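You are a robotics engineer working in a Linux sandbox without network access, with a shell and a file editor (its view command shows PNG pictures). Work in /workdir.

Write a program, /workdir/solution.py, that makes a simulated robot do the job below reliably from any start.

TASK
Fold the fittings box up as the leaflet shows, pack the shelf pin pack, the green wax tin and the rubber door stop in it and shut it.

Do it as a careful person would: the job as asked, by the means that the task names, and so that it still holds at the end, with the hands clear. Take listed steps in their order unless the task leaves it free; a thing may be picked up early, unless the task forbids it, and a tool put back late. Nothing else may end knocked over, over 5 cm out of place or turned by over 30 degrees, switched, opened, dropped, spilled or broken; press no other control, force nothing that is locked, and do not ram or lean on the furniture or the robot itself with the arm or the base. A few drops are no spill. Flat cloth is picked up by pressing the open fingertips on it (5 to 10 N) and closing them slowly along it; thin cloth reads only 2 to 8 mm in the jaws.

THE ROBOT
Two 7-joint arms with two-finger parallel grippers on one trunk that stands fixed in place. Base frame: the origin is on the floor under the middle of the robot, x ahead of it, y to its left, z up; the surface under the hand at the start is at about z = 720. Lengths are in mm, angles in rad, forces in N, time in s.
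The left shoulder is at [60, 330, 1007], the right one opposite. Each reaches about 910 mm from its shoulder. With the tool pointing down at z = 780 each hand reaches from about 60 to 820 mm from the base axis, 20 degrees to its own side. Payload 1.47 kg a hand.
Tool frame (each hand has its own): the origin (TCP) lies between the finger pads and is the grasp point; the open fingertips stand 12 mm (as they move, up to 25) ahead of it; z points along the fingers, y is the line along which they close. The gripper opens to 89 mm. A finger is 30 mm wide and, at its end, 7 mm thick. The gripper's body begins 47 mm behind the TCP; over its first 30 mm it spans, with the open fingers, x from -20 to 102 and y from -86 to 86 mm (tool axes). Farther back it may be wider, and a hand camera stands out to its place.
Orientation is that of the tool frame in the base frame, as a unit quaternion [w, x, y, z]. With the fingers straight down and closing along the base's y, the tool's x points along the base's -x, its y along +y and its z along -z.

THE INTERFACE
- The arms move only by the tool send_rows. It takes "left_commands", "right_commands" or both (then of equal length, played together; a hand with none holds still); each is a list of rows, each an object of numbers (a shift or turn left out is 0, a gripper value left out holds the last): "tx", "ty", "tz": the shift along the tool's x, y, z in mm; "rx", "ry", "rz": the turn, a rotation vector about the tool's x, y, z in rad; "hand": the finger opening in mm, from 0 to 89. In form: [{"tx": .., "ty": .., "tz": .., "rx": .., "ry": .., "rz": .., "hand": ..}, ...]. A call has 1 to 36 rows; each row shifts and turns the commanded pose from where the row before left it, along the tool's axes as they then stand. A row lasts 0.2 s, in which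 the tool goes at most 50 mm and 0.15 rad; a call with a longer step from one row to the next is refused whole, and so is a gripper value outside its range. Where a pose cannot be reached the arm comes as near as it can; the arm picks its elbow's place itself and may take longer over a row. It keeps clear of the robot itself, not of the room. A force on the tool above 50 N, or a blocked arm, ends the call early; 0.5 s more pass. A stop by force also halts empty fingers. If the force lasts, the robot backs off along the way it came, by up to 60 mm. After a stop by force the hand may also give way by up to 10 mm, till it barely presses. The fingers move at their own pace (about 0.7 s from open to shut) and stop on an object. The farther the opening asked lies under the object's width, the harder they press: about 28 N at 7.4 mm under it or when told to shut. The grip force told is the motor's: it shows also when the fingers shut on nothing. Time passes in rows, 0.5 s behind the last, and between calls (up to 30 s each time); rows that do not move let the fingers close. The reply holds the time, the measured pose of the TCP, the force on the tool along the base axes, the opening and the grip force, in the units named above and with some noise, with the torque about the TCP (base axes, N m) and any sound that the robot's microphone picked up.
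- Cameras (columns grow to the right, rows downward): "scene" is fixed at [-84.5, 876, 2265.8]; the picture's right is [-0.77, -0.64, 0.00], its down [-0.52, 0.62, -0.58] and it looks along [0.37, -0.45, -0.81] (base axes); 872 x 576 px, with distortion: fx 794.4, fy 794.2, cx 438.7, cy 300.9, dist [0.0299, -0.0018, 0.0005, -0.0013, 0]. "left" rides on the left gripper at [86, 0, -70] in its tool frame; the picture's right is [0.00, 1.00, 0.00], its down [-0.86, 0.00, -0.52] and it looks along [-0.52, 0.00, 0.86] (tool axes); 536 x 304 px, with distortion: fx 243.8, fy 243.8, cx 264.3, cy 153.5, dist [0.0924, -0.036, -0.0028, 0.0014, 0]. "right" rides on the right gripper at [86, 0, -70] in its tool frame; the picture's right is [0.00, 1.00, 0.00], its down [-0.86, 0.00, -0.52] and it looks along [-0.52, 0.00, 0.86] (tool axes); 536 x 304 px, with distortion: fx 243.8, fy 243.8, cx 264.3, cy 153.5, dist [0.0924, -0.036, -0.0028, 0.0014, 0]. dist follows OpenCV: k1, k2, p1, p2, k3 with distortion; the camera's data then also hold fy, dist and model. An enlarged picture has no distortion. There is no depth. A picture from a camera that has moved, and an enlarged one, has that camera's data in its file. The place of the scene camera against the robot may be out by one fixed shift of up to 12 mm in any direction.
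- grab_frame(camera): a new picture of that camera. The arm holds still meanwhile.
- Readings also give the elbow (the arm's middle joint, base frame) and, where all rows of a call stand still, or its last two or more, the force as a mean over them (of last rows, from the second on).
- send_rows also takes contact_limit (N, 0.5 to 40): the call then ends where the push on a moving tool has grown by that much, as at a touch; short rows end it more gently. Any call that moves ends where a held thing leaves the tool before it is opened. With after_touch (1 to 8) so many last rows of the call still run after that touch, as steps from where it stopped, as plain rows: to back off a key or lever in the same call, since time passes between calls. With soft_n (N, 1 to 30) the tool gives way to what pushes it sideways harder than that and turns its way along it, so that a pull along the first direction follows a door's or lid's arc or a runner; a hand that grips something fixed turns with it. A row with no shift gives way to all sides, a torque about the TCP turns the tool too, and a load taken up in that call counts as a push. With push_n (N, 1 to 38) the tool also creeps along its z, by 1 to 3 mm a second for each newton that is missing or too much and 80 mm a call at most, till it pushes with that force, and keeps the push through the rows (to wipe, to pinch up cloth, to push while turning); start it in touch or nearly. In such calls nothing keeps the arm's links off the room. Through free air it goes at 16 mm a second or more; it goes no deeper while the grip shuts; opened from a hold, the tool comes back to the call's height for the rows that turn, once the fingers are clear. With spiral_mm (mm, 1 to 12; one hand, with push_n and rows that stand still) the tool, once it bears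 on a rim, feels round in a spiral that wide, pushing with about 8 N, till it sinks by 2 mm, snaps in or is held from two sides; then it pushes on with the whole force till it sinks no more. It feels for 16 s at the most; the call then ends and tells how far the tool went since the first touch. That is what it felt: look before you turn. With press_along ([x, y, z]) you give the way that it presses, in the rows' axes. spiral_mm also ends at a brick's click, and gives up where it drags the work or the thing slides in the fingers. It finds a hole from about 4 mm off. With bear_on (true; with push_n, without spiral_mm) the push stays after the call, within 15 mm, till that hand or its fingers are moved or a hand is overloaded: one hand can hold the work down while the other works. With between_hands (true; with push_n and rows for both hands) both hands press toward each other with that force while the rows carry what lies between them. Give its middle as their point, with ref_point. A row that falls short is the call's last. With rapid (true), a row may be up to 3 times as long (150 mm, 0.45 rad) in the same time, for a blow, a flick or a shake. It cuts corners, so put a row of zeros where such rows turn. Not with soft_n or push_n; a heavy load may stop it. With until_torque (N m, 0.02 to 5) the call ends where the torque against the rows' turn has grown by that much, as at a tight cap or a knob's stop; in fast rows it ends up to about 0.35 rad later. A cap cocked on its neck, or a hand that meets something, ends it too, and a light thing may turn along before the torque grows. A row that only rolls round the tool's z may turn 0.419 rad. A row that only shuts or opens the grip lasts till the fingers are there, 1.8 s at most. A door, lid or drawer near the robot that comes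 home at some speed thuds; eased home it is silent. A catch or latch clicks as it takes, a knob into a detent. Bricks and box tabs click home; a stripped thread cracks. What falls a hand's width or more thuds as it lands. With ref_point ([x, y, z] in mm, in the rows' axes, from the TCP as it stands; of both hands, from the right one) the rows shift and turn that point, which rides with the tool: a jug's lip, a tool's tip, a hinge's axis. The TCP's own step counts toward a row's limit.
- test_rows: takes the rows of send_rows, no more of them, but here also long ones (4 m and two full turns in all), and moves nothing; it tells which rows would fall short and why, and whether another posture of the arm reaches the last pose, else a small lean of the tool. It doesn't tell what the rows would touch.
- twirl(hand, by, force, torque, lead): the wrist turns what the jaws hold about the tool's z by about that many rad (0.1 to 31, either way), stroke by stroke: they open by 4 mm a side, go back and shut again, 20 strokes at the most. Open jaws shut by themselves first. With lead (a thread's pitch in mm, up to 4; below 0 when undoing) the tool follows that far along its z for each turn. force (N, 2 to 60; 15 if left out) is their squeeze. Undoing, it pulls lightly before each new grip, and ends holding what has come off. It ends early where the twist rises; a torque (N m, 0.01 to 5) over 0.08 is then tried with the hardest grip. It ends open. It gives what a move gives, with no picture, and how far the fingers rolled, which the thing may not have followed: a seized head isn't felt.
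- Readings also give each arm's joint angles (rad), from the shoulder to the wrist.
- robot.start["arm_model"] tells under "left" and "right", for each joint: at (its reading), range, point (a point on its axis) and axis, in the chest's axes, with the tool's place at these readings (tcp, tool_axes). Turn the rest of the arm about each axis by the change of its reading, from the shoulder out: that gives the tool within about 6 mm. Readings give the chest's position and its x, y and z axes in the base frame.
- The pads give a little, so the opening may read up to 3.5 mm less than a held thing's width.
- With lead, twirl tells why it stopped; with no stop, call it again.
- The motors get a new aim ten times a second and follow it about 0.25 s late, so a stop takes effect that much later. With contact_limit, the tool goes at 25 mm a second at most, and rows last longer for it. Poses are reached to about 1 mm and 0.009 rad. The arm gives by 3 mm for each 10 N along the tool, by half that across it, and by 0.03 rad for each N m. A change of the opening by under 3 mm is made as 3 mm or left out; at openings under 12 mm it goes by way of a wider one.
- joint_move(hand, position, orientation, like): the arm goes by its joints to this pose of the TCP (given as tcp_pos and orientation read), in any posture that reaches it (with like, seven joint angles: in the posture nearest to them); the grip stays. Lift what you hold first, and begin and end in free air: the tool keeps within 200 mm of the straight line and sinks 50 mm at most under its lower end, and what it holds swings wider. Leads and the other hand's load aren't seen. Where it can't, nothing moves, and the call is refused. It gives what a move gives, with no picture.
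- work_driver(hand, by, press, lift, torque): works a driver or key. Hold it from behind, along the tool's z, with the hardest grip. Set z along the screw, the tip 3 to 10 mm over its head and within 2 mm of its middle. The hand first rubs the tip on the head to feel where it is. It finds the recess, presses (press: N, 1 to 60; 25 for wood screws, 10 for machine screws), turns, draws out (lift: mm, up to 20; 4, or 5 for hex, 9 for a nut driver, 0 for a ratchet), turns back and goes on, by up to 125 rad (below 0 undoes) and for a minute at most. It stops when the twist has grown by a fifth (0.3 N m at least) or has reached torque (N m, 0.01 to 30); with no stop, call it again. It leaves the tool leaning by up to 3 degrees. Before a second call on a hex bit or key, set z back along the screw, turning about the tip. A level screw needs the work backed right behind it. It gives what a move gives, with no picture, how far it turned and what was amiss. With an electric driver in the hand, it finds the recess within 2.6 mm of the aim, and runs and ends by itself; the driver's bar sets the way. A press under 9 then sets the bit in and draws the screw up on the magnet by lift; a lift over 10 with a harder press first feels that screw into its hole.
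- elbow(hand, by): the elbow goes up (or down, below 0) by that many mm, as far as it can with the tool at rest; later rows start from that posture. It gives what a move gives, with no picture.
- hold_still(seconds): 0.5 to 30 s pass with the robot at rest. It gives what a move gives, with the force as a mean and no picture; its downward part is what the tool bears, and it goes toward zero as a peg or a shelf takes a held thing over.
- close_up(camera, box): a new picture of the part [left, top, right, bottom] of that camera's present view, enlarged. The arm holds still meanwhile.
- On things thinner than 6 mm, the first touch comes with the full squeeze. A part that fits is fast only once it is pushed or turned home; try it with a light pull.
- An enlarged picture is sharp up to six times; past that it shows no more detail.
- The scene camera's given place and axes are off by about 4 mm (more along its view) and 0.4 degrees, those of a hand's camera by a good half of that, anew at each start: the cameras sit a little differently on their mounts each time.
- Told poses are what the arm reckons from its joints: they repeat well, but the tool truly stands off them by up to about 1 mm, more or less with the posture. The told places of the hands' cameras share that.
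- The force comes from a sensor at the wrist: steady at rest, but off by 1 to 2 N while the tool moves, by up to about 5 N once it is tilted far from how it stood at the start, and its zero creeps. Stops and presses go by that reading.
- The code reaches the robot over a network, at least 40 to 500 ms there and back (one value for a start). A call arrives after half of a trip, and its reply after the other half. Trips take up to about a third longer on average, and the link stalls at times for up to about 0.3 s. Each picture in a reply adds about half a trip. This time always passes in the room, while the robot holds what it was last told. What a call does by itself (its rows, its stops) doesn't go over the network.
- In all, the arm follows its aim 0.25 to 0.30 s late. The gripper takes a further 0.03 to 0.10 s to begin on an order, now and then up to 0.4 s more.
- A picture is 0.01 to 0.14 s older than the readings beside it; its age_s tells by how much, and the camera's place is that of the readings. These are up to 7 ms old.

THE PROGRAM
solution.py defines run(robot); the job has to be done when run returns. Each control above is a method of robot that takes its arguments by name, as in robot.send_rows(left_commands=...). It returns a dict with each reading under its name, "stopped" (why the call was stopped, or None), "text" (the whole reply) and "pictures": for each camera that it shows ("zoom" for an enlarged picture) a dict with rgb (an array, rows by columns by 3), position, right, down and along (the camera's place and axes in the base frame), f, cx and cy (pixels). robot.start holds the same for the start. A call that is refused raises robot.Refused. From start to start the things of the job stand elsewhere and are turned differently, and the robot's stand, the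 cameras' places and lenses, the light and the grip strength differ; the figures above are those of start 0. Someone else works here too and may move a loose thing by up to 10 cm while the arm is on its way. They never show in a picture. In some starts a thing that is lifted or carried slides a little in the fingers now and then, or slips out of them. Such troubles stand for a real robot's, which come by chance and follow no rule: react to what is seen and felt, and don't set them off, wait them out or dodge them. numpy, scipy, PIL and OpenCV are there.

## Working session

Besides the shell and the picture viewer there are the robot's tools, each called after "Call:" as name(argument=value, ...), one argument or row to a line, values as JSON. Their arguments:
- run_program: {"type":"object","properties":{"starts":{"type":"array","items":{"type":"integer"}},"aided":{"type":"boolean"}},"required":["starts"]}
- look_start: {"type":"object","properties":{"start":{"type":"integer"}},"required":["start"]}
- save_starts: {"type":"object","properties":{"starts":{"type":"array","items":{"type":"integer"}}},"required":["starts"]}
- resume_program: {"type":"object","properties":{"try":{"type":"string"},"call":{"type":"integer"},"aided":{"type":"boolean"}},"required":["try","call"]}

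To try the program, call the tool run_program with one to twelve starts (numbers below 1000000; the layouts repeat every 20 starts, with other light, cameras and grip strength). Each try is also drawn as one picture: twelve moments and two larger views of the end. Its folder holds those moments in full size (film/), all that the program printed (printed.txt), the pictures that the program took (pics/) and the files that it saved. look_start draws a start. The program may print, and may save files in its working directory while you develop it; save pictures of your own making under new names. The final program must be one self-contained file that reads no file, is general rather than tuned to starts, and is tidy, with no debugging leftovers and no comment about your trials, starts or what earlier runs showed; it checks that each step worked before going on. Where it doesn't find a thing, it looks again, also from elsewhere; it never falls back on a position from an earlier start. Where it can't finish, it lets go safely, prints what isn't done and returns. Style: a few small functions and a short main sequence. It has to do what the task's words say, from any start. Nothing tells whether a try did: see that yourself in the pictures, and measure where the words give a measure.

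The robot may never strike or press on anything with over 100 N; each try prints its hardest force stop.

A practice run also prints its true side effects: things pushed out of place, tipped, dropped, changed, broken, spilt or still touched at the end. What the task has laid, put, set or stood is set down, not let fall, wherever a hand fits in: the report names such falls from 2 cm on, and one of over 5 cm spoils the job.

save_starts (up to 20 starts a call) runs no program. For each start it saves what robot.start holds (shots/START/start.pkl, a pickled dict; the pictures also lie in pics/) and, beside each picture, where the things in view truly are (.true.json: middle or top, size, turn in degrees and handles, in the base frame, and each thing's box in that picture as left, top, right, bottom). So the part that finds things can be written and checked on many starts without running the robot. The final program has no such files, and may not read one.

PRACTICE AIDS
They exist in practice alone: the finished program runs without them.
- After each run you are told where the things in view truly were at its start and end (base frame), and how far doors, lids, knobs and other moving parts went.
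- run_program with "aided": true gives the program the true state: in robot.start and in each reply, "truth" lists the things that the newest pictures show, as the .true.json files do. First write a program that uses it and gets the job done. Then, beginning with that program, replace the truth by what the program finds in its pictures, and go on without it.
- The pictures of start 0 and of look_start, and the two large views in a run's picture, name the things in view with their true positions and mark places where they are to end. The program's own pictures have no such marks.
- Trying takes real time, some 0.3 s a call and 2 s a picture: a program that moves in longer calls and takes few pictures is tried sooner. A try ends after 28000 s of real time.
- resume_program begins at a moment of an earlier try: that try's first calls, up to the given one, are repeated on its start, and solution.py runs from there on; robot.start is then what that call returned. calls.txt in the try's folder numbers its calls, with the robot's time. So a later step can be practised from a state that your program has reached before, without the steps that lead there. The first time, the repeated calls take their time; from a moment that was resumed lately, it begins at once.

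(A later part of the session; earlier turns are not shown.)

```bash
cd /workdir; cat dev/moves.py
```

```text
class Box:
    """Where the box lies. Its axes: x across the sides, y from the front wall to the lid, z up."""

    def __init__(self, x, y, yaw, z=TABLE):
        self.origin, self.yaw, self.axes = vec(x, y, z), yaw, turn(Z, yaw)

    def shifted(self, by):
        x, y, z = self.origin + by
        return Box(x, y, self.yaw, z)

    def world(self, points):
        return self.origin + np.asarray(points) @ self.axes.T

    def local(self, points):
        return (points - self.origin) @ self.axes

    def toward(self, other, t):
        return Box(*(self.origin + (other.origin - self.origin) * t)[:2], self.yaw + wrap(other.yaw - self.yaw) * t)

    def near(self, other, mm, degrees):
        return np.linalg.norm(self.origin - other.origin) < mm and abs(wrap(self.yaw - other.yaw)) < degrees

    def stance(self, hand, point, heading=180, lean=0, gap=0.0, cant=0):
        """A pose given in the box's axes; the hand's top leans along y by lean and along x by cant."""
        return Pose(self.world(point), wrist_range(hand, heading + self.yaw), self.axes[:2, :2] @ (cant, lean), gap)


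def travel(arms, hand, pose, height=115.0):
    """Up, across, and gently down to a pose."""
    here, above = arms.aim[hand], pose.raised(max(TABLE + height, pose.tip[2]))
    if here.tip[2] < TABLE + height - 3:
        arms.go({hand: [here.raised(TABLE + height)]})
    arms.settle(hand, above)
    arms.go({hand: [above]}, pace=25)
    if pose.tip[2] < above.tip[2]:
        arms.go({hand: [pose]}, pace=5, contact_limit=12)


def press(arms, hand, force, floor):
    """Bring the push of a hand that bears on something to this force, going no lower than floor."""
    for _ in range(4):
        lacking = arms.force(hand) - force * Z
        if arms.measured(hand).tip[2] < floor:
            raise Trouble(f'the {hand} hand found nothing to press on')
        if np.linalg.norm(lacking) > 2.5:
            arms.go({hand: [arms.pushing(hand, arms.aim[hand], lacking)] * 3}, pace=4)


def hold(arms, hand, pose, force):
    """Set the lowest edge of the shut fingertips on the spot pose.tip and press down there."""
    pose = pose.shifted(Z * (abs(pose.axes[2, :2]) @ (PAD_WIDTH / 2 - 2, PAD_THICK - 1)))
    travel(arms, hand, pose.shifted(Z * 20))
    arms.tare(hand, pose.shifted(Z * 7))
    arms.go({hand: [pose, *[arms.pushing(hand, pose, -min(force, 15) * Z)] * 3]}, pace=4)
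    press(arms, hand, force, pose.tip[2] - 6)


def release(arms, hand, height=115.0):
    at = replace(arms.measured(hand), gap=arms.aim[hand].gap)
    arms.go({hand: [at.shifted(Z * 1), at.shifted(Z * 4), at.raised(max(TABLE + height, at.tip[2] + 8))]}, pace=15)


def finger_shape(gap, side):
    """Corners of one finger in tool axes, from the point between the fingertips."""
    pad = [(x * 14, side * (gap / 2 + y), z) for x in (-1, 1) for y in (0, 6) for z in (0, -30)]
    return np.array(pad + [(x * 8, side * (gap / 2 + 13), -12) for x in (-1, 1)])


def twice(poses):
    return [pose for pose in poses for _ in range(2)]


def drag(arms, box, goal):
    """Slide the flat blank under a fingertip of each hand; it turns more readily while it also slides to and fro."""
    spots = {'left': -146, 'right': 190}

    def finger(hand, box, z):
        tip = box.world((0, spots[hand], z))
        return Pose(tip, 0.0, unit((SHOULDER[hand] - tip)[:2]) * 30, 0.0)

    for hand in HANDS:
        hold(arms, hand, finger(hand, box, CARD), 15)
    sunk = {hand: arms.aim[hand].tip - finger(hand, box, 0).tip for hand in HANDS}
    places = [box.toward(goal, t).shifted(-Y * 30 * np.sin(3 * np.pi * t) ** 2) for t in np.linspace(0, 1, 60)]
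    arms.go({hand: [finger(hand, place, 0).shifted(sunk[hand]) for place in places] for hand in HANDS}, pace=15)
    for hand in HANDS:
        release(arms, hand)


def fold_flat_panel(arms, hand, holder, box, hinge, out, width, heading, upto, push=16, squash=0):
    """Raise a panel off the table by pushing on its cut edge, take a deeper hold, and bend it over by upto degrees.

    Returns the box with its place across that edge, and the table's height, as the finger felt them."""
    outward = box.axes @ vec(*out, 0)
    base = replace(box.stance(hand, (*hinge, 0), heading).shifted(outward * PAD_FACE), lean=-4 * outward[:2])

    def at(s, z, along=0.0, up=0.0):
        return arms.pushing(hand, base.shifted(outward * s + Z * z), outward * along + Z * up)

    def turning(angle, hold=0):
        s, c = sincos(angle)
        on_edge = np.clip((85 - angle) / 40, 0, 1)
        lift = 200 / width * min(1, angle / 15)
        radius, drop = (width, np.interp(angle, [42, 67], [hold, 9])) if angle < 90 else (width - 9, 0)
        return at(radius * c + 1.5 * s + slack * (1 - on_edge * c), 1.5 + radius * s - 1.5 * c - drop - slack * on_edge * s,
                  -push * on_edge * c - lift * s, -push * on_edge * s + lift * c)

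    travel(arms, hand, at(width + 7, 20))
    arms.tare(hand, at(width + 7, 4))
    arms.go({hand: [at(width + 7, -1)] * 2}, pace=0.7)
    base = base.raised(arms.measured(hand).tip[2])
    held = arms.aim[holder]
    arms.go({hand: [at(width + 7, 0, -1.5, -3.5), at(width, 0, -4, -3.5)]}, pace=1.2)
    arms.go({hand: [at(width, 0, -push, -2.5)] * 3, holder: [arms.pushing(holder, held, outward * push * 0.5)]}, pace=2)
    for _ in range(3):
        lacking = push - outward @ arms.force(hand)
        if lacking < 1.5:
            break
        base = base.shifted(-outward * (outward @ arms.give(hand) @ outward) * lacking)
        arms.go({hand: [at(width, 0, -push, -2.5)] * 3}, pace=2)
    if push - outward @ arms.force(hand) > 5:
        raise Trouble("the finger missed the card's edge")
    slack = outward @ (arms.measured(hand).tip - base.tip) - width
    felt = box.shifted(outward * (outward @ (base.tip - box.world((*hinge, 0))) - PAD_FACE + slack) + Z * (base.tip[2] - 0.4 - box.origin[2]))
    arms.go({hand: [turning(angle) for angle in (5, 10, 15, 20, 28, 35, 42, 42)]}, pace=3)
    base = replace(base, lean=vec(0, 0))
    arms.go({hand: [at(width + slack + 4, width / 2), at(width + slack + 4, 1.5), at(width + slack - 4, 1.5)], holder: [held]}, pace=4)
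    arms.go({hand: [turning(angle, 6) for angle in (16, 20, 28, 35, 45, 45)], holder: [arms.pushing(holder, held, outward * push * 0.5)]}, pace=3)
    arms.go({hand: [turning(angle, 6) for angle in (*range(55, upto - 3, 12), upto, upto)], holder: [held]}, pace=4)
    if squash:
        for _ in range(3):
            lacking = squash - arms.force(hand)[2]
            if lacking > 2.5:
                arms.go({hand: [arms.pushing(hand, arms.aim[hand], -Z * lacking)] * 3}, pace=3)
        arms.call('hold_still', seconds=4)
    if upto < 90:
        arms.go({hand: [at(width * 0.7 + slack, width * 0.6), at(width + 12, 15)]}, pace=8)
    else:
        arms.go({hand: [turning(angle) for angle in range(upto, 84, -10)] + [at(25 + slack, width - 5), at(28 + slack, width + 20)]}, pace=6)
    return felt


def set_upright(arms, box, hinge, angle):
    """Pinch a panel that was bent over and leave it at angle."""
    outward, (s, c) = np.sign(hinge[0]), sincos(angle)

    def astride(r, gap):
        return box.stance('right', (hinge[0] + outward * r * c, hinge[1], 1.5 + r * s), 90, gap=gap, cant=outward * (90 - angle))

    if np.linalg.norm(arms.aim['right'].tip - astride(65, 50).tip) > 60:
        travel(arms, 'right', astride(65, 50), 80)
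    arms.go({'right': [astride(65, 50)] * 3 + [astride(14, 50)] + [astride(14, 0)] * 6}, pace=15)
    arms.go({'right': [astride(14, 30)] * 3 + [astride(65, 30)]}, pace=15)


def fold_ear(arms, box, sx, sy):
    """Swing an ear in with one finger, then pinch it against its side so that the crease keeps it there.

    The finger leans out and rises as it goes, which lifts the ear's tip clear of the slot under it."""
    root, inward, along = vec(sx * 101.5, sy * 73.5, 0), vec(-sx, 0, 0), vec(0, sy, 0)
    tool = box.axes.T @ box.stance('right', root, 90).axes
    side = np.sign(tool[:, 1] @ inward)

    def at(offset, gap, cant):
        return box.stance('right', root + turn(Y, sx * cant) @ offset, 90, gap=gap, cant=sx * cant)

    def swinging(angle, up=0, off=0):
        gap = np.interp(angle, [15, 60], [0, 50])
        radius = np.interp(angle, [-15, 15, 45, 90], [36, 45, 39, 29])
        z = np.interp(angle, [45, 105], [17, 24]) + up
        s, c = sincos(angle)
        ear, normal = along * c + inward * s, -along * s + inward * c
        corners = (finger_shape(gap, side) if angle > 0 else np.r_[finger_shape(0, 1), finger_shape(0, -1)]) @ tool.T
        middle = tool[:, 1] * side * (gap / 2 + 3) * (angle > 0)
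        return at(ear * radius - normal * (1.5 + off + ((corners - middle) @ normal).max()) - middle + Z * z, gap, 7)

    def pinching(gap):
        return at(-along * 28 + inward * (gap / 2 - 2) + Z * 22, gap, 3)

    travel(arms, 'right', swinging(-50, up=45, off=8), 80)
    arms.go({'right': [swinging(-50, off=8)] * 2}, pace=5, contact_limit=12)
    arms.go({'right': [swinging(angle) for angle in (-45, -30, -15, 0, 15, 30, 45, 60, 60, 60, 75, 90, 105, 120, 135)]
             + [pinching(gap) for gap in (36, 24, 12, 12, 12)]}, pace=8)
    arms.go({'right': [pinching(24), pinching(36)] + [swinging(angle) for angle in (135, 120, 105, 90, 80)] + [swinging(80, up=55)]}, pace=10)


def outer_tip(arms, box, y, z, lean, gap=0, push=0, down=0):
    """The left hand at the front wall, with the pad edge of its outer fingertip at (y, z)."""
    s, c = sincos(lean)
    pose = box.stance('left', (-25, y + gap / 2 * c, z + gap / 2 * s), 180, -lean, gap)
    return arms.pushing('left', pose, box.axes @ vec(0, push, -down))


def raise_front(arms, box):
    """Lift the front wall from under the inner wall, then bear on its narrow top and edge inward until that tips over."""
    edge = partial(outer_tip, arms, box)

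    def rising(angle):
        s, c = sincos(angle)
        return edge(-81.5 - 60 * c, 60 * s - 3, 33, 0, 4)

    arms.go({'left': [edge(-183, 6, 33)]}, pace=15)
    arms.go({'left': [edge(-155, 6, 33)] + [rising(angle) for angle in range(12, 91, 13)]}, pace=5)
    arms.go({'left': twice([edge(-75, 60, 20, 0, 3), edge(-75, 59, 0, 0, 3)])}, pace=3, spin=0.06)
    arms.go({'left': twice(edge(-75, z, 0, 0, 1, down) for z, down in ((53, 12), (50, 20), (48, 28)))}, pace=3)
    for y in np.arange(-75, -64, 1.5):
        arms.go({'left': [edge(y, 48, 0, 0, 1, 30)] * 4}, pace=3)
        if box.local(arms.measured('left').tip)[2] < 51:
            return
    raise Trouble("the wall's top did not tip over")


def crease_inner_wall(arms, box):
    """Slide lightly from the wall's top onto the inner wall and bend that down, so that it stays bent."""
    edge = partial(outer_tip, arms, box)
    way = (-73, 56, 5), (-60, 56, 8), (-45, 56, 8), (-50, 55, 8), (-50, 46, 12), (-50, 36, 12), (-50, 26, 10)
    arms.go({'left': twice(edge(y, z, 0, 0, 0, down) for y, z, down in way)}, pace=3)
    arms.go({'left': [edge(-52, 42, 0), edge(-72, 56, 0), edge(-90, 80, 0), edge(-125, 80, 25, 85)]}, pace=8)


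def roll_front(arms, box):
    """Back the front wall with one finger and roll the inner wall over the ears with the other, until both are pinched."""
    edge = partial(outer_tip, arms, box)

    def backing(angle, radius):
        s, c = sincos(angle)
        return edge(-76.5 - radius * c - 1.5 * s, 1.5 + radius * s - 1.5 * c, 45, 85, 6)

    def rolling(bend):
        (sh, ch), (s, c) = sincos(bend / 2), sincos(bend)
        y, z = 1.5 + 6.8 * sh + 32 * s - 1.5 * c, 46.5 + 6.8 * ch + 32 * c + 1.5 * s
        low = np.interp(bend, [90, 120, 150, 180], [20, 19, 16, 14.5])
        return edge(-78, low, np.degrees(np.arctan2(z - low, y)), np.hypot(z - low, y), 7, np.interp(bend, [70, 90, 180], [0, 4, 0]))

    def closing(y, z, lean, up=0):
        """The pad edge of the inner fingertip at (y, z), the outer pad on the front wall."""
        s, c = sincos(lean)
        gap = max(0, (y + 78) * c + (z - (48 if lean < 0 else z)) * s)
        return edge(y - gap * c, z - gap * s, lean, gap, 2, -up)

    arms.go({'left': [edge(-130, 40, 45, 85), edge(-115, 27, 45, 85)]}, pace=8)
    arms.go({'left': twice(backing(*step) for step in ((55, 35), (75, 30), (90, 20)))}, pace=4, spin=0.06)
    arms.go({'left': twice(rolling(bend) for bend in (70, 90, 105, 120, 135))}, pace=4, spin=0.06)
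    ends = [closing(-51, 20, 5), closing(-55, 18, -6), closing(-60, 18, -8, 3), closing(-65, 18, -8, 6), closing(-70, 18, -8, 6)]
    arms.go({'left': twice(twice(ends)) + [replace(ends[-1], gap=0)] * 5 + [edge(-73, 21, 0)] * 2}, pace=4, spin=0.06)


def pinch_front(arms, box):
    """The tabs drag on the floor: where the two walls have not met, pinch them again lower down."""
    edge = partial(outer_tip, arms, box)
    for _ in range(4):
        gap = arms.measured('left').gap
        if 4 * CARD < gap < 8 * CARD:
            lower = [edge(-79, z, 0, gap + 8) for z in (21, 21, 7, 7)]
            arms.go({'left': lower + [edge(-78, 7, 0, gap)] + [edge(-73, 8, 0)] * 6}, pace=4)
    if not 2.6 * CARD < arms.measured('left').gap < 6 * CARD:
        raise Trouble('the inner wall did not roll over')


def press_tabs_home(arms, box):
    """The right hand presses on the wall's top as the left lets go of it, until both tabs have clicked into their slots."""
    opened = replace(arms.aim['left'], gap=30)
    release(arms, 'right')
    hold(arms, 'right', box.stance('right', (72, -73, 51), 90, cant=20), 15)
    for _ in range(3):
        press(arms, 'right', 34, TABLE + 42)
        arms.go({'left': [opened] * 4})
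        press(arms, 'right', 36, TABLE + 42)
        if arms.clicks >= 2:
            break
        press(arms, 'right', 20, TABLE + 42)
        arms.go({'left': [replace(opened, gap=0)] * 5})
    arms.go({'left': [opened] * 3 + [opened.raised(TABLE + 110)]}, pace=10)
    release(arms, 'right')


def slide_tray(arms, box, goal):
    """Take the tray by its front wall and slide it."""
    def grip(box, gap, z=22):
        return box.stance('left', (0, -73, z), gap=gap)

    travel(arms, 'left', grip(box, 28))
    arms.go({'left': [grip(box, 0)] * 5 + [grip(goal, 0)] * 2 + [grip(goal, 28)] * 4 + [grip(goal, 28, 115)]}, pace=12)


def crease_back_wall(arms, box):
    """Take the lid by its near wing, which keeps it straight, and swing it up about the back wall's crease."""
    def by_wing(angle, gap, back=0, pull=0):
        swing = turn(X, angle)
        pose = box.stance('right', vec(97, 76.5, 1.5) + swing @ vec(0, 100, 16.5), 270, 55 - angle, gap)
        return arms.pushing('right', pose.shifted(-pose.axes[:, 2] * back), box.axes @ swing @ Y * pull)

    travel(arms, 'right', by_wing(0, 40, 100), 130)
    arms.tare('right', by_wing(0, 40))
    arms.go({'right': [by_wing(0, 0)] * 5})
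    arms.go({'right': [by_wing(angle, 0, 0, 3) for angle in (5, 10, 20, 30, 45, 60, 75, 85, 90, 90)]}, pace=8, spin=0.08)
    arms.go({'right': [by_wing(angle, 0) for angle in (75, 60, 50)] + [by_wing(50, 40)] * 4
             + [by_wing(50, 40, 70), by_wing(50, 40, 70).shifted(Z * 100)]}, pace=12)


def shut_lid(arms, box):
    """Push the lid over. Astride the back edge, the right hand backs it while the left tucks the flap in."""
    def behind(wall, lid, r, gap):
        """The front finger on the lid's outer face, r from the lid's crease."""
        (sw, cw), (s, c) = sincos(wall), sincos(wall + lid)
        along, out = vec(0, c, s), vec(0, s, -c)
        tool = box.axes.T @ box.stance('right', (0, 0, 0), 180, 45).axes
        side = -np.sign(tool[1, 1])
        corners = finger_shape(gap, side) @ tool.T
        crease = vec(0, 76.5 + 44.7 * cw, 1.5 + 44.7 * sw)
        point = crease + along * (r - tool[:, 1] @ along * side * gap / 2) + out * (1.5 - (corners @ out).min())
        return box.stance('right', point, 180, 45, gap)

    def astride(lid, back=0):
        s, c = sincos(lid)
        front, rear = vec(76.5 - 76 * s + 1.5 * c, 46.2 + 76 * c + 1.5 * s), vec(78.5 + back, 37)
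        span = rear - front
        return box.stance('right', (0, *(front + rear) / 2), 180, np.degrees(np.arctan2(-span[1], span[0])), np.hypot(*span))

    def tucking(lid, flap, r, off=0, push=0):
        """The fingertip on the flap, r from its crease; flap is its turn from upright."""
        (s, c), (sf, cf) = sincos(lid), sincos(flap)
        point = vec(80 - 143.8 * s, 46.2 + 143.8 * c) + r * vec(-sf, cf) + vec(cf, sf) * (1.5 + off + 3.9 * abs(cf + sf))
        return arms.pushing('left', box.stance('left', (0, *point), 180, -45), box.axes @ Y * push)

    above = behind(22, 0, 150, 0).shifted(Z * 110)
    travel(arms, 'right', above, 200)
    arms.go({'right': [behind(22, 0, 150, 0)]}, pace=25)
    arms.tare('right', behind(22, 0, 120, 0))
    arms.go({'right': [behind(wall, 0, 120, 0) for wall in (35, 50, 70, 90)]}, pace=10)
    arms.go({'right': [behind(90, 15, 100, 40)] + [behind(90, 30, 76, 85)] * 2}, pace=6)
    release(arms, 'left', 60)
    arms.go({'left': [box.stance('left', (0, -130, 80), 180, -45)] * 2}, pace=10)
    arms.go({'right': [behind(90, 38, 76, 85), behind(90, 46, 76, 85)] + [astride(lid) for lid in (55, 60, 68, 68)]}, pace=4)
    arms.go({'left': [tucking(68, 122, 28, 30)] * 2}, pace=10)
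    arms.go({'left': [tucking(68, *step) for step in ((122, 28, 8), (137, 27, 0, 2), (152, 25, 0, 3), (167, 23, 0, 4), (185, 21, 0, 5), (185, 21, 0, 5))]}, pace=3)
    arms.go({'right': twice(astride(lid) for lid in (70, 72, 74, 76, 78)),
             'left': twice(tucking(lid, 185, r, 0, 5) for lid, r in ((70, 20), (72, 19), (74, 18), (76, 17), (78, 16)))}, pace=10)
    arms.go({'left': [tucking(78, 180, 13, 35)]}, pace=5)
    arms.go({'right': [astride(lid) for lid in (82, 85, 88, 88, 88)]}, pace=2)
    arms.go({'right': [astride(88, 6)] * 3 + [astride(88, 6).shifted(Z * 80)]}, pace=8)


def press_lid(arms, box):
    """Push the lid's front down until it lies level with the walls."""
    level = box.stance('right', (0, -40, 45))
    travel(arms, 'right', level.shifted(Z * 65))
    arms.move({'right': [level] * 4}, pace=4, contact_limit=8)
    release(arms, 'right')
```

```bash
cd /workdir; cat dev/job.py
```

```text
@dataclass
class Item:
    name: str
    colour: str
    length: float
    width: float
    height: float
    spot: tuple     # its place in the box

    def outline(self):
        if self.length > self.width:
            return vec(*[(x * self.length / 2, y * self.width / 2, 0) for x in (-1, 1) for y in (-1, 1)])
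        return vec(*[(*sincos(angle), 0) for angle in range(0, 360, 20)]) * self.width / 2


ITEMS = [Item('shelf pin pack', 'yellow', 75, 45, 26, (-42, 0)),
         Item('green wax tin', 'green', 49, 49, 24, (42, -26)),
         Item('rubber door stop', 'black', 41, 41, 30, (42, 32))]
LOOKOUTS = [(560, 100), (640, 140), (610, 10), (610, 250), (510, 170), (560, -80)]
GRIP_LEAN, GRIP_HEIGHT, SET_HEADING = 20.0, 12.0, -90.0
SIDES = {'near': 1, 'far': -1}


def look(arms, hand, camera, heading=0.0, lean=20.0):
    """A picture from a hand's camera at this place (x, y, height), with the fingers open and out of the way."""
    pose = Pose(vec(0, 0, TABLE), wrist_range(hand, heading), -lean * vec(*sincos(heading)[::-1]), 89.0)
    travel(arms, hand, pose.shifted(vec(*camera) + Z * TABLE - pose.tcp - pose.axes @ (86, 0, -70)))
    return View(arms.call('grab_frame', camera=hand)['pictures'][hand])


def stand_by(arms, hand):
    pose = Pose(vec(450, 200 if hand == 'left' else -420, TABLE + 200), 0.0, vec(0, 0), arms.aim[hand].gap)
    if np.linalg.norm(arms.aim[hand].tip - pose.tip) > 20:
        travel(arms, hand, pose)


def let_go(arms):
    """Open a hand that pinches something, and lift both."""
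    for hand in HANDS:
        here = arms.measured(hand)
        if here.gap > arms.aim[hand].gap + 1.5:
            arms.move({hand: [replace(here, gap=min(89, here.gap + 15))] * 4})
        release(arms, hand, 150)


def spot_item(view, item, around=(570, 100), within=280):
    """How well the item shows in a view, and its place and turn as a Box."""
    plan = view.plan(item.colour, item.height * 0.7) * np.float32(np.linalg.norm(GRID - around[:2], axis=2) < within)
    return match(plan, [item.outline()], range(0, 180, 3) if item.length > item.width else [0])


def grip_pose(point, heading, gap, height=GRIP_HEIGHT):
    return Pose(vec(*point[:2], TABLE + height), heading, -GRIP_LEAN * vec(*sincos(heading)[::-1]), gap)


def grip_heading(item, place, free):
    """A heading within reach that puts the fingers across the item and clear of its neighbours."""
    away = (place.origin - SHOULDER['left'])[:2]
    outward = np.degrees(np.arctan2(away[1], away[0]))
    if item.length > item.width:
        return wrap(2 * place.yaw, 2 * (outward - 30)) / 2

    def crowding(heading):
        feet = [[(x, side * (item.width / 2 + y), 0) for x in (-24, 20) for y in (8, 30)] for side in (-1, 1)]
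        return 1 - free[draw(free.shape, cells(Box(*place.origin[:2], heading).world(feet))) > 0].mean()

    headings = outward + np.arange(-45 if np.linalg.norm(away) > 660 else -120, 46, 15)
    return min(headings, key=lambda heading: crowding(heading) + abs(heading - SET_HEADING) / 1000)


def pick_up(arms, item, place, free):
    """Close in on an item until two looks agree on where it is, and take it."""
    for _ in range(4):
        heading, before = grip_heading(item, place, free), place
        travel(arms, 'left', grip_pose(place.origin, heading, 89, 110), 110)
        score, place = spot_item(View(arms.call('grab_frame', camera='left')['pictures']['left']), item, before.origin, 160)
        if score < 0.42:
            raise Trouble(f'the {item.name} is not where it was')
        if np.linalg.norm(place.origin - before.origin) < 18:
            break
    if item.length > item.width:
        heading = wrap(2 * place.yaw, 2 * heading) / 2
    arms.go({'left': [grip_pose(place.origin, heading, item.width + 22, 60)] * 3}, pace=20)
    arms.go({'left': [grip_pose(place.origin, heading, item.width + 22)] * 2}, pace=5, contact_limit=8)
    arms.go({'left': [grip_pose(place.origin, heading, item.width - 6)] * 5})
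    if abs(arms.measured('left').gap - item.width + 1) > 3.5:
        raise Trouble(f'the fingers missed the {item.name}')


def set_down(arms, item, point, over):
    """Carry the held item to a point, with its bottom this high over the table, and lower it until it touches."""
    held, height = arms.aim['left'], GRIP_HEIGHT + over
    arms.carrying = True
    try:
        arms.go({'left': [held.raised(TABLE + height), grip_pose(point, SET_HEADING, held.gap, height)]}, pace=20)
    finally:
        if arms.measured('left').gap > held.gap + 2:
            arms.move({'left': [arms.aim['left'].raised(TABLE + GRIP_HEIGHT - 6)]}, pace=4, contact_limit=4)
        arms.carrying = False
    opened = replace(arms.aim['left'], gap=item.width + 14)
    arms.go({'left': [opened] * 4 + [opened.raised(TABLE + 110)]}, pace=20)


def table_edge(view):
    """How far ahead of the robot the table begins."""
    _, patches, stats, _ = cv2.connectedComponentsWithStats(cv2.morphologyEx(np.uint8(view.plan('table') > 0.5), cv2.MORPH_OPEN, disc(4)))
    return np.percentile(GRID[patches == 1 + np.argmax(stats[1:, cv2.CC_STAT_AREA]), 0], 0.5)


def work_area(box, tray_place, lid_place):
    """The part of the table that the blank, the tray and the fingers will sweep."""
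    swept = [box.toward(tray_place, t).world(corners) for t in np.linspace(0, 1, 8) for corners in panel_corners({})]
    swept += [place.world([(x, y, 0) for x in (-half, half) for y in (front, 100)])
              for place, half, front in ((tray_place, 165, -140), (tray_place, 35, -260), (lid_place, 110, -85))]
    return cv2.dilate(draw(GRID.shape, map(cells, swept)), disc(8 / CELL)) > 0


def free_spot(free, near):
    room = cv2.distanceTransform(cv2.morphologyEx(np.uint8(free), cv2.MORPH_CLOSE, disc(2)), cv2.DIST_L2, 5) * CELL
    room *= (abs(GRID[..., 0] - 565) < 145) & (GRID[..., 1] > 0)
    best = np.unravel_index(np.argmax(np.minimum(room, 70) - 0.02 * np.linalg.norm(GRID - near[:2], axis=2)), room.shape)
    if room[best] < 35:
        raise Trouble('there is no room to put things aside')
    return GRID[best]


class Job:
    """What is known of the box, the items and the free table, and the looks that keep it up to date."""

    def __init__(self, robot):
        self.arms, self.box, self.camera_error = Arms(robot), Box(550, -170, 180), np.zeros(3)
        self.folds = {name: 0.0 for name in PANELS if name != 'base'}
        self.view, self.places, self.free, self.tray_place, self.lid_place = None, {}, None, None, None

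    def inspect(self, expected=(), turned=45):
        """Find the box anew from above, and measure the creases that are given with their expected angles."""
        stand_by(self.arms, 'left')
        for aside in ((0, 0), (0, 0), (30, -90), (-30, 90)):
            x, y = self.box.world((0, 50, 0))[:2] + aside
            self.view = look(self.arms, 'right', (np.clip(x, 520, 620), y, 430))
            self.view.position -= self.camera_error
            folds, before = {**self.folds, **dict(expected)}, self.box
            score, box = match(self.view.plan('card', CARD), panel_corners(folds), before.yaw + np.arange(-turned, turned + 1, 5))
            if score > 0.45:
                self.box, self.folds = fit_box(self.view, box, folds, list(expected))
                if self.box.near(before, 60, 180):
                    return stand_by(self.arms, 'right')
        raise Trouble('the box is nowhere to be seen')

    def calibrate(self):
        """The camera's error turns with the hand and the blank does not, so a look at a half turn tells them apart."""
        x, y, _ = self.box.world((0, 50, 0))
        view = look(self.arms, 'right', (min(x, 550), y, 390), heading=180)
        stand_by(self.arms, 'right')
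        error = (self.box.origin - fit_box(view, self.box, self.folds)[0].origin) / 2
        if np.linalg.norm(error) > 12:
            raise Trouble('the blank does not show in the same place twice')
        self.camera_error, self.box = error, self.box.shifted(-error)

    def survey(self, items):
        """Look over the table beside the box, from more places while one of these items is missing."""
        stand_by(self.arms, 'right')
        self.free, scores = np.zeros(GRID.shape[:2], bool), {item.name: 0 for item in items}
        for count, lookout in enumerate(LOOKOUTS):
            view = look(self.arms, 'left', (*lookout, 450))
            self.free |= view.plan('table') > 0
            for item in items:
                score, place = spot_item(view, item)
                if score > scores[item.name]:
                    scores[item.name], self.places[item.name] = score, place
            if count and min(scores.values()) > 0.62:
                return
        if min(scores.values()) < 0.5:
            raise Trouble(f'the {min(scores, key=scores.get)} is nowhere to be seen')

    def attempt(self, what, action):
        try:
            action()
        except Trouble as trouble:
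            print(f'Trying to {what}: {trouble}')
            let_go(self.arms)

    def work(self, what, action, done, tries=4):
        """Do a step, and do it again while a look afterwards shows that it did not come off."""
        for _ in range(tries):
            self.attempt(what, action)
            if done():
                return
        raise Trouble(f'could not {what}')

    def place_box(self, mm, degrees):
        """Bring the blank to where its walls can be reached, or the finished tray to where its lid can."""
        goal, slide = (self.lid_place, slide_tray) if self.folds['front wall'] > 80 else (self.tray_place, drag)
        for _ in range(3):
            if not self.box.near(goal, mm, degrees):
                self.attempt('slide the box into reach', lambda: slide(self.arms, self.box, goal))
                self.inspect()
        if not self.box.near(goal, 45, 14):
            raise Trouble('could not slide the box into reach')

    def bend(self, what, action, goals):
        """A step whose outcome is the creases' angles; goals gives each as (least, expected, most)."""
        def act():
            self.place_box(45, 14)
            action(self.arms, self.box)

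        def done():
            self.inspect({name: goal[1] for name, goal in goals.items()})
            return all(low <= self.folds[name] <= high for name, (low, _, high) in goals.items())

        self.work(what, act, done)


def clear_table(job):
    area = work_area(job.box, job.tray_place, job.lid_place)

    def in_the_way():
        return [item for item in ITEMS if area[draw(area.shape, [cells(job.places[item.name].world(item.outline()))]) > 0].any()]

    def put_aside():
        item = in_the_way()[0]
        spot = free_spot(job.free & ~area, job.places[item.name].origin)
        pick_up(job.arms, item, job.places[item.name], job.free)
        set_down(job.arms, item, spot, 40)

    def clear():
        job.survey(ITEMS)
        return not in_the_way()

    if not clear():
        job.work('make room for folding', put_aside, clear, tries=8)


def place_blank(job):
    job.inspect(turned=180)
    x = np.clip(table_edge(job.view) + 180, 540, 610)
    job.tray_place, job.lid_place = Box(x, -170, 180), Box(x - 5, -20, 180)
    clear_table(job)
    job.inspect()
    job.place_box(15, 4)
    job.attempt('check the camera', job.calibrate)


def raise_side(job, side):
    sx, anyhow = SIDES[side], (-180, -45, 180)

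    def action(arms, box):
        hold(arms, 'left', box.stance('left', (-25 * sx, -55, CARD), 180, -25), 30)
        if job.folds[f'{side} side'] < 70:
            fold_flat_panel(arms, 'right', 'left', box, (101.5 * sx, 20), (sx, 0), 45.5, 90, 170, squash=25)
        set_upright(arms, box, (101.5 * sx, 20), 84)
        release(arms, 'left')

    job.bend(f'raise the {side} side', action, {f'{side} side': (75, 84, 92), f'{side} front ear': anyhow, f'{side} back ear': anyhow})


def fold_ears(job, side):
    sx, inside = SIDES[side], (40, 90, 180)

    def action(arms, box):
        hold(arms, 'left', box.stance('left', (0, -152, CARD), 180, -25), 30)
        for end, sy in (('front', -1), ('back', 1)):
            if job.folds[f'{side} {end} ear'] < 40:
                fold_ear(arms, box, sx, sy)
        set_upright(arms, box, (101.5 * sx, 0), 91)
        release(arms, 'left')

    job.bend(f'fold the {side} ears in', action, {f'{side} side': (86, 90, 100), f'{side} front ear': inside, f'{side} back ear': inside})


def fold_front(job):
    def action(arms, box):
        hold(arms, 'right', box.stance('right', (0, 45, CARD), 180, 25), 30)
        if job.folds['front wall'] < 30:
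            felt = fold_flat_panel(arms, 'left', 'right', box, (-25, -121.5), (0, -1), 49.5, 180, 75)
            print('felt', box.local(felt.origin))
            box = felt if felt.near(box, 6, 1) else box
            raise_front(arms, box)
            crease_inner_wall(arms, box)
        else:
            travel(arms, 'left', outer_tip(arms, box, -125, 80, 25, 85), 140)
        arms.clicks = 0
        roll_front(arms, box)
        pinch_front(arms, box)
        press_tabs_home(arms, box)

    job.folds.update({'wall top': 90, 'inner wall': 90})
    job.bend('roll the front wall', action, {'front wall': (80, 90, 105)})
    print('clicks', job.arms.clicks)
    job.folds.update({name: 90 for name in job.folds if re.search('side|ear$|front', name)})


def raise_wing(job, side):
    sx = SIDES[side]

    def action(arms, box):
        hold(arms, 'left', box.stance('left', (-30 * sx, 140, CARD), 180, -25), 30)
        if job.folds[f'{side} wing'] < 100:
            fold_flat_panel(arms, 'right', 'left', box, (97 * sx, 205), (sx, 0), 38, 90, 170, squash=10)
        set_upright(arms, box, (97 * sx, 205), 94)
        release(arms, 'left')

    job.bend(f'raise the {side} wing', action, {f'{side} wing': (84, 93, 120)})


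def fold_flap(job):
    def action(arms, box):
        hold(arms, 'left', box.stance('left', (0, 135, CARD), 180, -25), 30)
        fold_flat_panel(arms, 'right', 'left', box, (0, 265), (0, 1), 36, 180, 105, push=18)
        release(arms, 'left')

    job.bend('fold the flap', action, {'flap': (35, 60, 90)})


def pack(job, item):
    def action():
        job.survey([item])
        floor = draw(GRID.shape, [cells(job.box.world([(x, y, 0) for x in (-95, 95) for y in (-65, 70)]))]) > 0
        pick_up(job.arms, item, job.places[item.name], job.free | floor)
        set_down(job.arms, item, job.box.world((*item.spot, 0)), 62)

    def done():
        job.inspect()
        score, place = spot_item(job.view, item, job.box.origin)
        return score > 0.45 and np.linalg.norm(job.box.local(place.origin)[:2] - item.spot) < 14

    job.work(f'pack the {item.name}', action, done, tries=6)


def shut(job):
    def lid_angle():
        return job.folds['back wall'] + job.folds['lid']

    def action():
        arms, box = job.arms, job.box
        if lid_angle() < 160:
            hold(arms, 'left', box.stance('left', (-40, -70.5, 48), 180, -30), 28)
            if job.folds['back wall'] < 15:
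                crease_back_wall(arms, box)
            shut_lid(arms, box)
            stand_by(arms, 'left')
        press_lid(arms, box)

    def done():
        job.arms.call('hold_still', seconds=5)
        job.inspect(dict.fromkeys(('back wall', 'lid', 'flap'), 90))
        if lid_angle() > 150:
            view = look(job.arms, 'right', (*job.box.world((0, 260, 0))[:2], 220), job.box.yaw + 90, -15)
            job.folds = fit_box(view, job.box, job.folds, ('back wall', 'lid'))[1]
            stand_by(job.arms, 'right')
        return lid_angle() > 175

    job.work('shut the lid', action, done)


def run(robot):
    job = Job(robot)
    try:
        place_blank(job)
        for side in SIDES:
            raise_side(job, side)
        for side in SIDES:
            fold_ears(job, side)
        fold_front(job)
        job.place_box(12, 4)
        for side in SIDES:
            raise_wing(job, side)
        fold_flap(job)
        for item in ITEMS:
            pack(job, item)
        shut(job)
        print('The box is folded, packed and shut.')
    except (Trouble, robot.Refused) as trouble:
        let_go(job.arms)
        print(f'The job is not finished: {trouble}.')
```

```bash
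cd /workdir; cat dev/see.py; cat dev/dbg.py; cat sm.py; cat lg.sh
```

```text
def mirrored(outline):
    return [(-x, y) for x, y in outline[1::-1] + outline[:1:-1]]


def strip(half, start, end, half_at_end=None):
    way, far = np.sign(end - start), half_at_end or half
    return [(-way * half, start), (way * half, start), (way * far, end), (-way * far, end)]


# The flat blank: each panel's parent and its outline, anticlockwise, beginning with the crease between the two.
PANELS = {'base': (None, strip(101.5, -76.5, 76.5)),
          'front wall': ('base', strip(101.5, -76.5, -121.5)),
          'wall top': ('front wall', strip(101.5, -121.5, -128.3)),
          'inner wall': ('wall top', strip(96, -128.3, -171.5)),
          'back wall': ('base', strip(101.5, 76.5, 121.2)),
          'lid': ('back wall', strip(98, 121.2, 265)),
          'flap': ('lid', strip(94, 265, 301, 80))}
for SIDE, SHAPE in (('near', list), ('far', mirrored)):
    PANELS.update({
        f'{SIDE} side': ('base', SHAPE([(101.5, 73.5), (101.5, -73.5), (147, -73.5), (147, 73.5)])),
        f'{SIDE} front ear': (f'{SIDE} side', SHAPE([(145, -73.5), (104, -73.5), (104, -131), (135, -131), (145, -110)])),
        f'{SIDE} back ear': (f'{SIDE} side', SHAPE([(103, 73.5), (145, 73.5), (145, 105), (135, 124.5), (103, 124.5)])),
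        f'{SIDE} wing': ('lid', SHAPE([(97, 257), (97, 128), (109, 133), (119, 143), (135, 167), (135, 243)]))})


def panel_corners(folds):
    """The corners of every panel in the box's axes, with the creases bent by these angles."""
    frames, corners = {None: (np.eye(3), np.zeros(3))}, []
    for name, (parent, outline) in PANELS.items():
        flat = np.c_[outline, np.full(len(outline), CARD / 2)]
        bend, (axes, shift) = turn(flat[1] - flat[0], folds.get(name, 0)), frames[parent]
        frames[name] = axes, shift = axes @ bend, shift + axes @ (flat[0] - bend @ flat[0])
        corners.append(np.r_[flat - Z * CARD / 2, flat + Z * CARD / 2] @ axes.T + shift)
    return corners


def draw(shape, bodies):
    """A mask of convex bodies, given by their corners in pixels."""
    mask = np.zeros(shape[:2], np.uint8)
    for corners in bodies:
        cv2.fillConvexPoly(mask, cv2.convexHull(np.int32(np.round(corners * 16))), 1, shift=4)
    return mask


def disc(radius):
    return cv2.getStructuringElement(cv2.MORPH_ELLIPSE, (2 * int(radius) + 1,) * 2)


def ramp(value, no, yes):
    return np.clip((value - no) / (yes - no), 0, 1)


CELL = 2.0
GRID = np.stack(np.meshgrid(np.arange(300, 900, CELL), np.arange(-650, 520, CELL)), -1)    # a plan of the table


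def cells(points):
    return (np.asarray(points)[..., :2] - GRID[0, 0]) / CELL


class View:
    """A hand camera's picture, and for each sort of thing a layer that tells where it shows (0 to 1)."""

    def __init__(self, picture):
        self.position, self.axes = vec(*picture['position']), np.array([picture[k] for k in ('right', 'down', 'along')])
        lens = np.array([[picture['f'], 0, picture['cx']], [0, picture['fy'], picture['cy']], [0, 0, 1]])
        self.lens = np.diag([2, 2, 1]) @ lens
        size = 2 * picture['rgb'].shape[1], 2 * picture['rgb'].shape[0]
        maps = cv2.initUndistortRectifyMap(lens, vec(*picture['dist']), None, self.lens, size, cv2.CV_32F)
        rgb = cv2.GaussianBlur(cv2.remap(np.float32(picture['rgb']), *maps, cv2.INTER_LINEAR), (0, 0), 1.2) + 2
        warm, lit = np.log(rgb[..., 0] / rgb[..., 2]), rgb.min(2) > 60
        table = np.median(rgb[lit & (warm < np.percentile(warm[lit], 20) + 0.1)], 0)
        red, green, blue = np.moveaxis(np.log(rgb / table), 2, 0)
        warm, yellow, bright = red - blue, green - 0.6 * red - 0.4 * blue, (red + green + blue) / 3
        _, blobs = cv2.connectedComponents(np.uint8((rgb / table).max(2) < 0.45))
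        fingers = np.isin(blobs, blobs[-1][blobs[-1] > 0]) | (rgb.max(2) < 2.5)
        self.seen = np.float32(1 - cv2.dilate(np.uint8(fingers), disc(4)))
        glare = ramp(bright, 0.2, 0.3) * ramp(warm, 0.5, 0.4)
        self.layers = {
            'card': np.maximum(ramp(warm, 0.1, 0.45), glare / 2),
            'table': ramp(abs(warm), 0.25, 0.15) * ramp(abs(yellow), 0.12, 0.08) * ramp(abs(bright + 0.1), 0.45, 0.35),
            'yellow': np.maximum(ramp(yellow, 0.03, 0.09) * ramp(warm, 0.1, 0.25) * ramp(bright, -0.9, -0.5), glare / 2),
            'green': ramp(yellow, 0.08, 0.18) * ramp(warm, 0.3, 0.15),
            'black': ramp(bright, -0.35, -0.65) * ramp(abs(warm - 0.15), 0.5, 0.3) * ramp(yellow, 0.2, 0.1)}

    def pixels(self, points):
        rays = (points - self.position) @ self.axes.T @ self.lens.T
        return rays[..., :2] / np.maximum(rays[..., 2:], 1)

    def evidence(self, layer):
        """1 where the layer shows, -1 where it does not, 0 where the view is blocked."""
        return np.float32((2 * self.layers[layer] - 1) * self.seen)

    def plan(self, layer, height=0.0):
        """The evidence laid out on the grid, for things at that height."""
        pixels = self.pixels(np.dstack([GRID, np.full(GRID.shape[:2], TABLE + height)]))
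        return cv2.remap(self.evidence(layer), np.float32(np.clip(pixels, -9, 9999)), None, cv2.INTER_LINEAR)


def match(plan, bodies, yaws, blur=2.0):
    """How well (up to 1) a shape stands out from its surroundings on a plan, and where, as a Box."""
    reach = int(max(np.linalg.norm(body[:, :2], axis=1).max() for body in bodies) / CELL) + 12
    found = []
    for yaw in yaws:
        inside = draw((2 * reach + 1,) * 2, [(body @ turn(Z, yaw).T)[:, :2] / CELL + reach for body in bodies])
        around = cv2.dilate(inside, disc(10)) - cv2.dilate(inside, disc(2))
        scores = cv2.filter2D(plan, -1, np.float32(inside / inside.sum() - around / around.sum()) / 2, borderType=cv2.BORDER_CONSTANT)
        _, score, _, (column, row) = cv2.minMaxLoc(cv2.GaussianBlur(scores, (0, 0), blur))
        found.append((score, *GRID[row, column], yaw))
    score, *place = max(found)
    return score, Box(*place)


def fit_box(view, box, folds, loose=()):
    """Fit the box's silhouette to a view. Returns the box, and its creases with the loose ones as measured."""
    evidence = view.evidence('card')

    def overlap(state):
        box = Box(state['x'], state['y'], state['yaw'], state['z'])
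        mask = draw(evidence.shape, [view.pixels(box.world(corners)) for corners in panel_corners(state)])
        return cv2.mean(evidence, mask)[0] * cv2.countNonZero(mask) - 0.5 * sum(abs(state[name] - folds[name]) for name in loose)

    def climb(state, scales, steps):
        best = overlap(state)
        for step in steps:
            before = None
            while best != before:
                before = best
                for name, scale in scales.items():
                    for tried in ({**state, name: state[name] + way * scale * step} for way in (1, -1)):
                        if (score := overlap(tried)) > best:
                            best, state = score, tried
        return state

    place = {'x': 1, 'y': 1, 'yaw': 0.3, 'z': 2}
    state = climb({**folds, 'x': box.origin[0], 'y': box.origin[1], 'yaw': box.yaw, 'z': TABLE}, place, (6, 2))
    for name in loose:
        state = max(({**state, name: folds[name] + by} for by in range(-140, 91, 10)), key=overlap)
    state = climb(state, {**place, **dict.fromkeys(loose, 2)}, (2, 1, 0.4))
    return Box(state['x'], state['y'], state['yaw']), {name: state[name] for name in folds}


# ---------------- development only ----------------
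import sys, json, pickle
_log = open('log.txt', 'w')
_print = print
def print(*a, **k): _print(*a, file=_log, flush=True, **k)
np.set_printoptions(precision=1, suppress=True, linewidth=220)
MODEL = {'left': {'at': [0.68801, -0.26267, -0.24958, 2.12476, -0.0672, 1.27252, -2.67507], 'range': [[-3.05433, 3.05433], [-2.02458, 2.05949], [-3.05433, 3.05433], [-0.05236, 3.15905], [-3.05433, 3.05433], [-1.65806, 3.10669], [-3.05433, 3.05433]], 'point': [[60.0, 330.0, 0.0], [60.0, 330.0, 0.0], [1.2, 378.3, 282.9], [47.4, 357.1, 296.2], [362.5, 204.4, 269.4], [362.5, 204.4, 269.4], [430.3, 170.2, 172.4]], 'axis': [[0.0, 0.0, -1.0], [0.635, 0.7725, 0.0], [0.2006, -0.1649, -0.9657], [0.431, 0.9001, -0.0641], [-0.8537, 0.4298, 0.294], [0.4497, 0.8932, 0.0001], [0.0001, -0.0001, 1.0]], 'slides': [False, False, False, False, False, False, False], 'tcp': [430.3, 170.2, 22.6], 'tool_axes': [[-1.0, -0.0001, 0.0001], [-0.0001, 1.0, 0.0001], [-0.0001, 0.0001, -1.0]]}, 'right': {'at': [1.47533, -0.43825, -0.86446, 2.01638, -0.33179, 1.42558, -2.43386], 'range': [[-3.05433, 3.05433], [-2.02458, 2.05949], [-3.05433, 3.05433], [-0.05236, 3.15905], [-3.05433, 3.05433], [-1.65806, 3.10669], [-3.05433, 3.05433]], 'point': [[60.0, -330.0, 0.0], [60.0, -330.0, 0.0], [48.1, -453.8, 265.3], [90.8, -426.9, 279.8], [372.5, -218.5, 303.7], [372.5, -218.5, 303.7], [430.4, -168.9, 207.0]], 'axis': [[0.0, 0.0, 1.0], [-0.9954, 0.0954, 0.0], [-0.0405, -0.4224, 0.9055], [-0.5804, 0.7476, 0.3228], [0.7513, 0.6445, -0.1418], [-0.651, 0.759, 0.0003], [0.0021, 0.0022, -1.0]], 'slides': [False, False, False, False, False, False, False], 'tcp': [430.7, -168.5, 57.2], 'tool_axes': [[-1.0, -0.0012, -0.0021], [-0.0012, 1.0, 0.0022], [0.0021, 0.0022, -1.0]]}}
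TRUTH, SHOWN, NCALL, BASE = {}, {}, [0], [0]
def _note(r):
    for t in r.get('truth') or []: TRUTH[t['name']] = t
def tbox():
    t = TRUTH['fittings box']
    return Box(*t['centre'][:2], t['yaw'])
def ang(n): return TRUTH['fittings box ' + n]['now']
def angles():
    out = []
    for k, t in sorted(TRUTH.items()):
        if 'now' in t and 'fittings' in k and abs(t['now'] - SHOWN.get(k, 0)) > 0.7:
            SHOWN[k] = t['now']
            out.append(f"{k[13:].replace('right ', 'R').replace('left ', 'L').replace(' ', '_')}={t['now']:.0f}")
    for k in ('fittings box', 'shelf pin pack', 'green wax tin', 'rubber door stop'):
        if k in TRUTH:
            t = TRUTH[k]; v = (*map(int, t['centre']), int(t['yaw'] % 360), t['tilt'])
            if k not in SHOWN or max(abs(p - q) for p, q in zip(v, SHOWN[k])) > 1:
                SHOWN[k] = v; out.append(f"{k.split()[-1]}={v}".replace(' ', ''))
    return ' '.join(out)
_init, _call = Arms.__init__, Arms.call
def init(self, robot):
    robot.start.setdefault('arm_model', MODEL)
    _note(robot.start); _init(self, robot)
def call(self, control, **kw):
    r = _call(self, control, **kw); _note(r); NCALL[0] += 1
    f, names = sys._getframe(1), []
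    while f and f.f_code.co_name != 'run':
        if 'self' not in f.f_locals and f.f_code.co_name not in ('attempt', '<lambda>', '<listcomp>', '<dictcomp>'): names.append(f'{f.f_code.co_name}:{f.f_lineno}')
        f = f.f_back
    s = f"[{NCALL[0] + BASE[0]}] {'<'.join(names[:2])} "
    if control in ('grab_frame', 'close_up'):
        json.dump(TRUTH, open(f'truth_{NCALL[0] + BASE[0]:03d}.json', 'w')); s += control
    else:
        box = tbox() if 'fittings box' in TRUTH else Box(540, -170, 180)
        for h in HANDS:
            if h + '_commands' in kw or kw.get('hand') == h or np.linalg.norm(self.force(h)) > 3:
                m = self.measured(h); F = box.axes.T @ self.force(h); p = box.local(m.tip)
                s += f"{h[0].upper()}({p[0]:.0f},{p[1]:.0f},{p[2]:.1f}) F({F[0]:.0f},{F[1]:.0f},{F[2]:.0f}) " + (f"w{m.gap:.1f} " if m.gap > 0.5 else '')
    print(s, angles(), ('STOP ' + r['stopped'][:110]) if r.get('stopped') else '')
    for l in r['text'].split('\n'):
        if re.search('sound|click|thud|heard|crack|short', l) and 'truth' not in l: print('   >>', l[:200])
    return r
Arms.__init__, Arms.call = init, call
def resume_sync(a):
    for h in HANDS:
        if np.linalg.norm(a.force(h)) > 4: a.aim[h] = a.pushing(h, a.aim[h], -a.force(h))
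if 'fit_box' in globals():
    _fit, _spot, _match = fit_box, spot_item, match
    def tname(n): return 'fittings box ' + n.replace('near', 'right').replace('far', 'left').replace('wing', 'lid wing').replace('flap', 'lid flap')
    def fit_box(view, box, folds, loose=()):
        box, f = _fit(view, box, folds, loose); s = LAST[0][0]
        t = TRUTH.get('fittings box')
        print(f"   fit {s:.2f}", (f"err {(box.origin[:2] - t['centre'][:2])} {wrap(box.yaw - t['yaw']):.1f}" if t else f'{box.origin[:2]} {box.yaw:.1f}'),
              ' '.join(f"{n.replace(' ', '_')}:{f[n]:.0f}/{TRUTH.get(tname(n), {}).get('now', -999):.0f}" for n in loose))
        return box, f
    LAST = [None]
    def match(*a, **k):
        LAST[0] = _match(*a, **k); return LAST[0]
    def spot_item(view, item, *a):
        r = _spot(view, item, *a); s = r[0]; x, y = r[1].origin[:2]; yaw = r[1].yaw; t = TRUTH.get(item.name)
        print(f"   spot {item.name.split()[-1]} {s:.2f}", (f"err {vec(x, y) - t['centre'][:2]}" + (f" {wrap(2 * (yaw - t['yaw'])) / 2:.0f}" if item.length > item.width else '')) if t else (x, y, yaw)) if s > 0.4 else None
        return r
import sys,glob,re,os
ds=sorted(glob.glob('runs/*')); last=ds[-1].split('/')[1][:3]
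pat=sys.argv[1] if len(sys.argv)>1 else last
for d in sorted(glob.glob(f'runs/{pat}*')):
    print('#',d); cur={}; mx={}; out=[]
    for l in open(d+'/log.txt'):
        for k,v in re.findall(r'(\w+)=(\S+)',l):
            cur[k]=v
            try: mx[k]=max(mx.get(k,-999),float(v))
            except ValueError: pass
        if 'grab_frame' in l:
            out.append(re.match(r'\[\d+\]',l).group(0)+' '+' '.join(f"{k}={v}"+(f"^{mx[k]:.0f}" if k in mx and mx[k]>float(v)+3 else '') for k,v in cur.items())); cur={}; mx={}
        elif l.startswith('   '): out[-1]+=' |'+l.strip()
        elif not l.startswith('[') or ('STOP' in l and 'left the tool' not in l and 'as much as was asked' not in l): out.append(l.strip()[:200])
    print('\n'.join(out), cur or '')
    print(''.join(open(d+'/printed.txt').readlines()[-1:]))
#!/bin/sh
for d in $(ls -d runs/* | tail -${1:-1}); do echo $d; cat $d/log.txt; tail -n 12 $d/printed.txt; done
```

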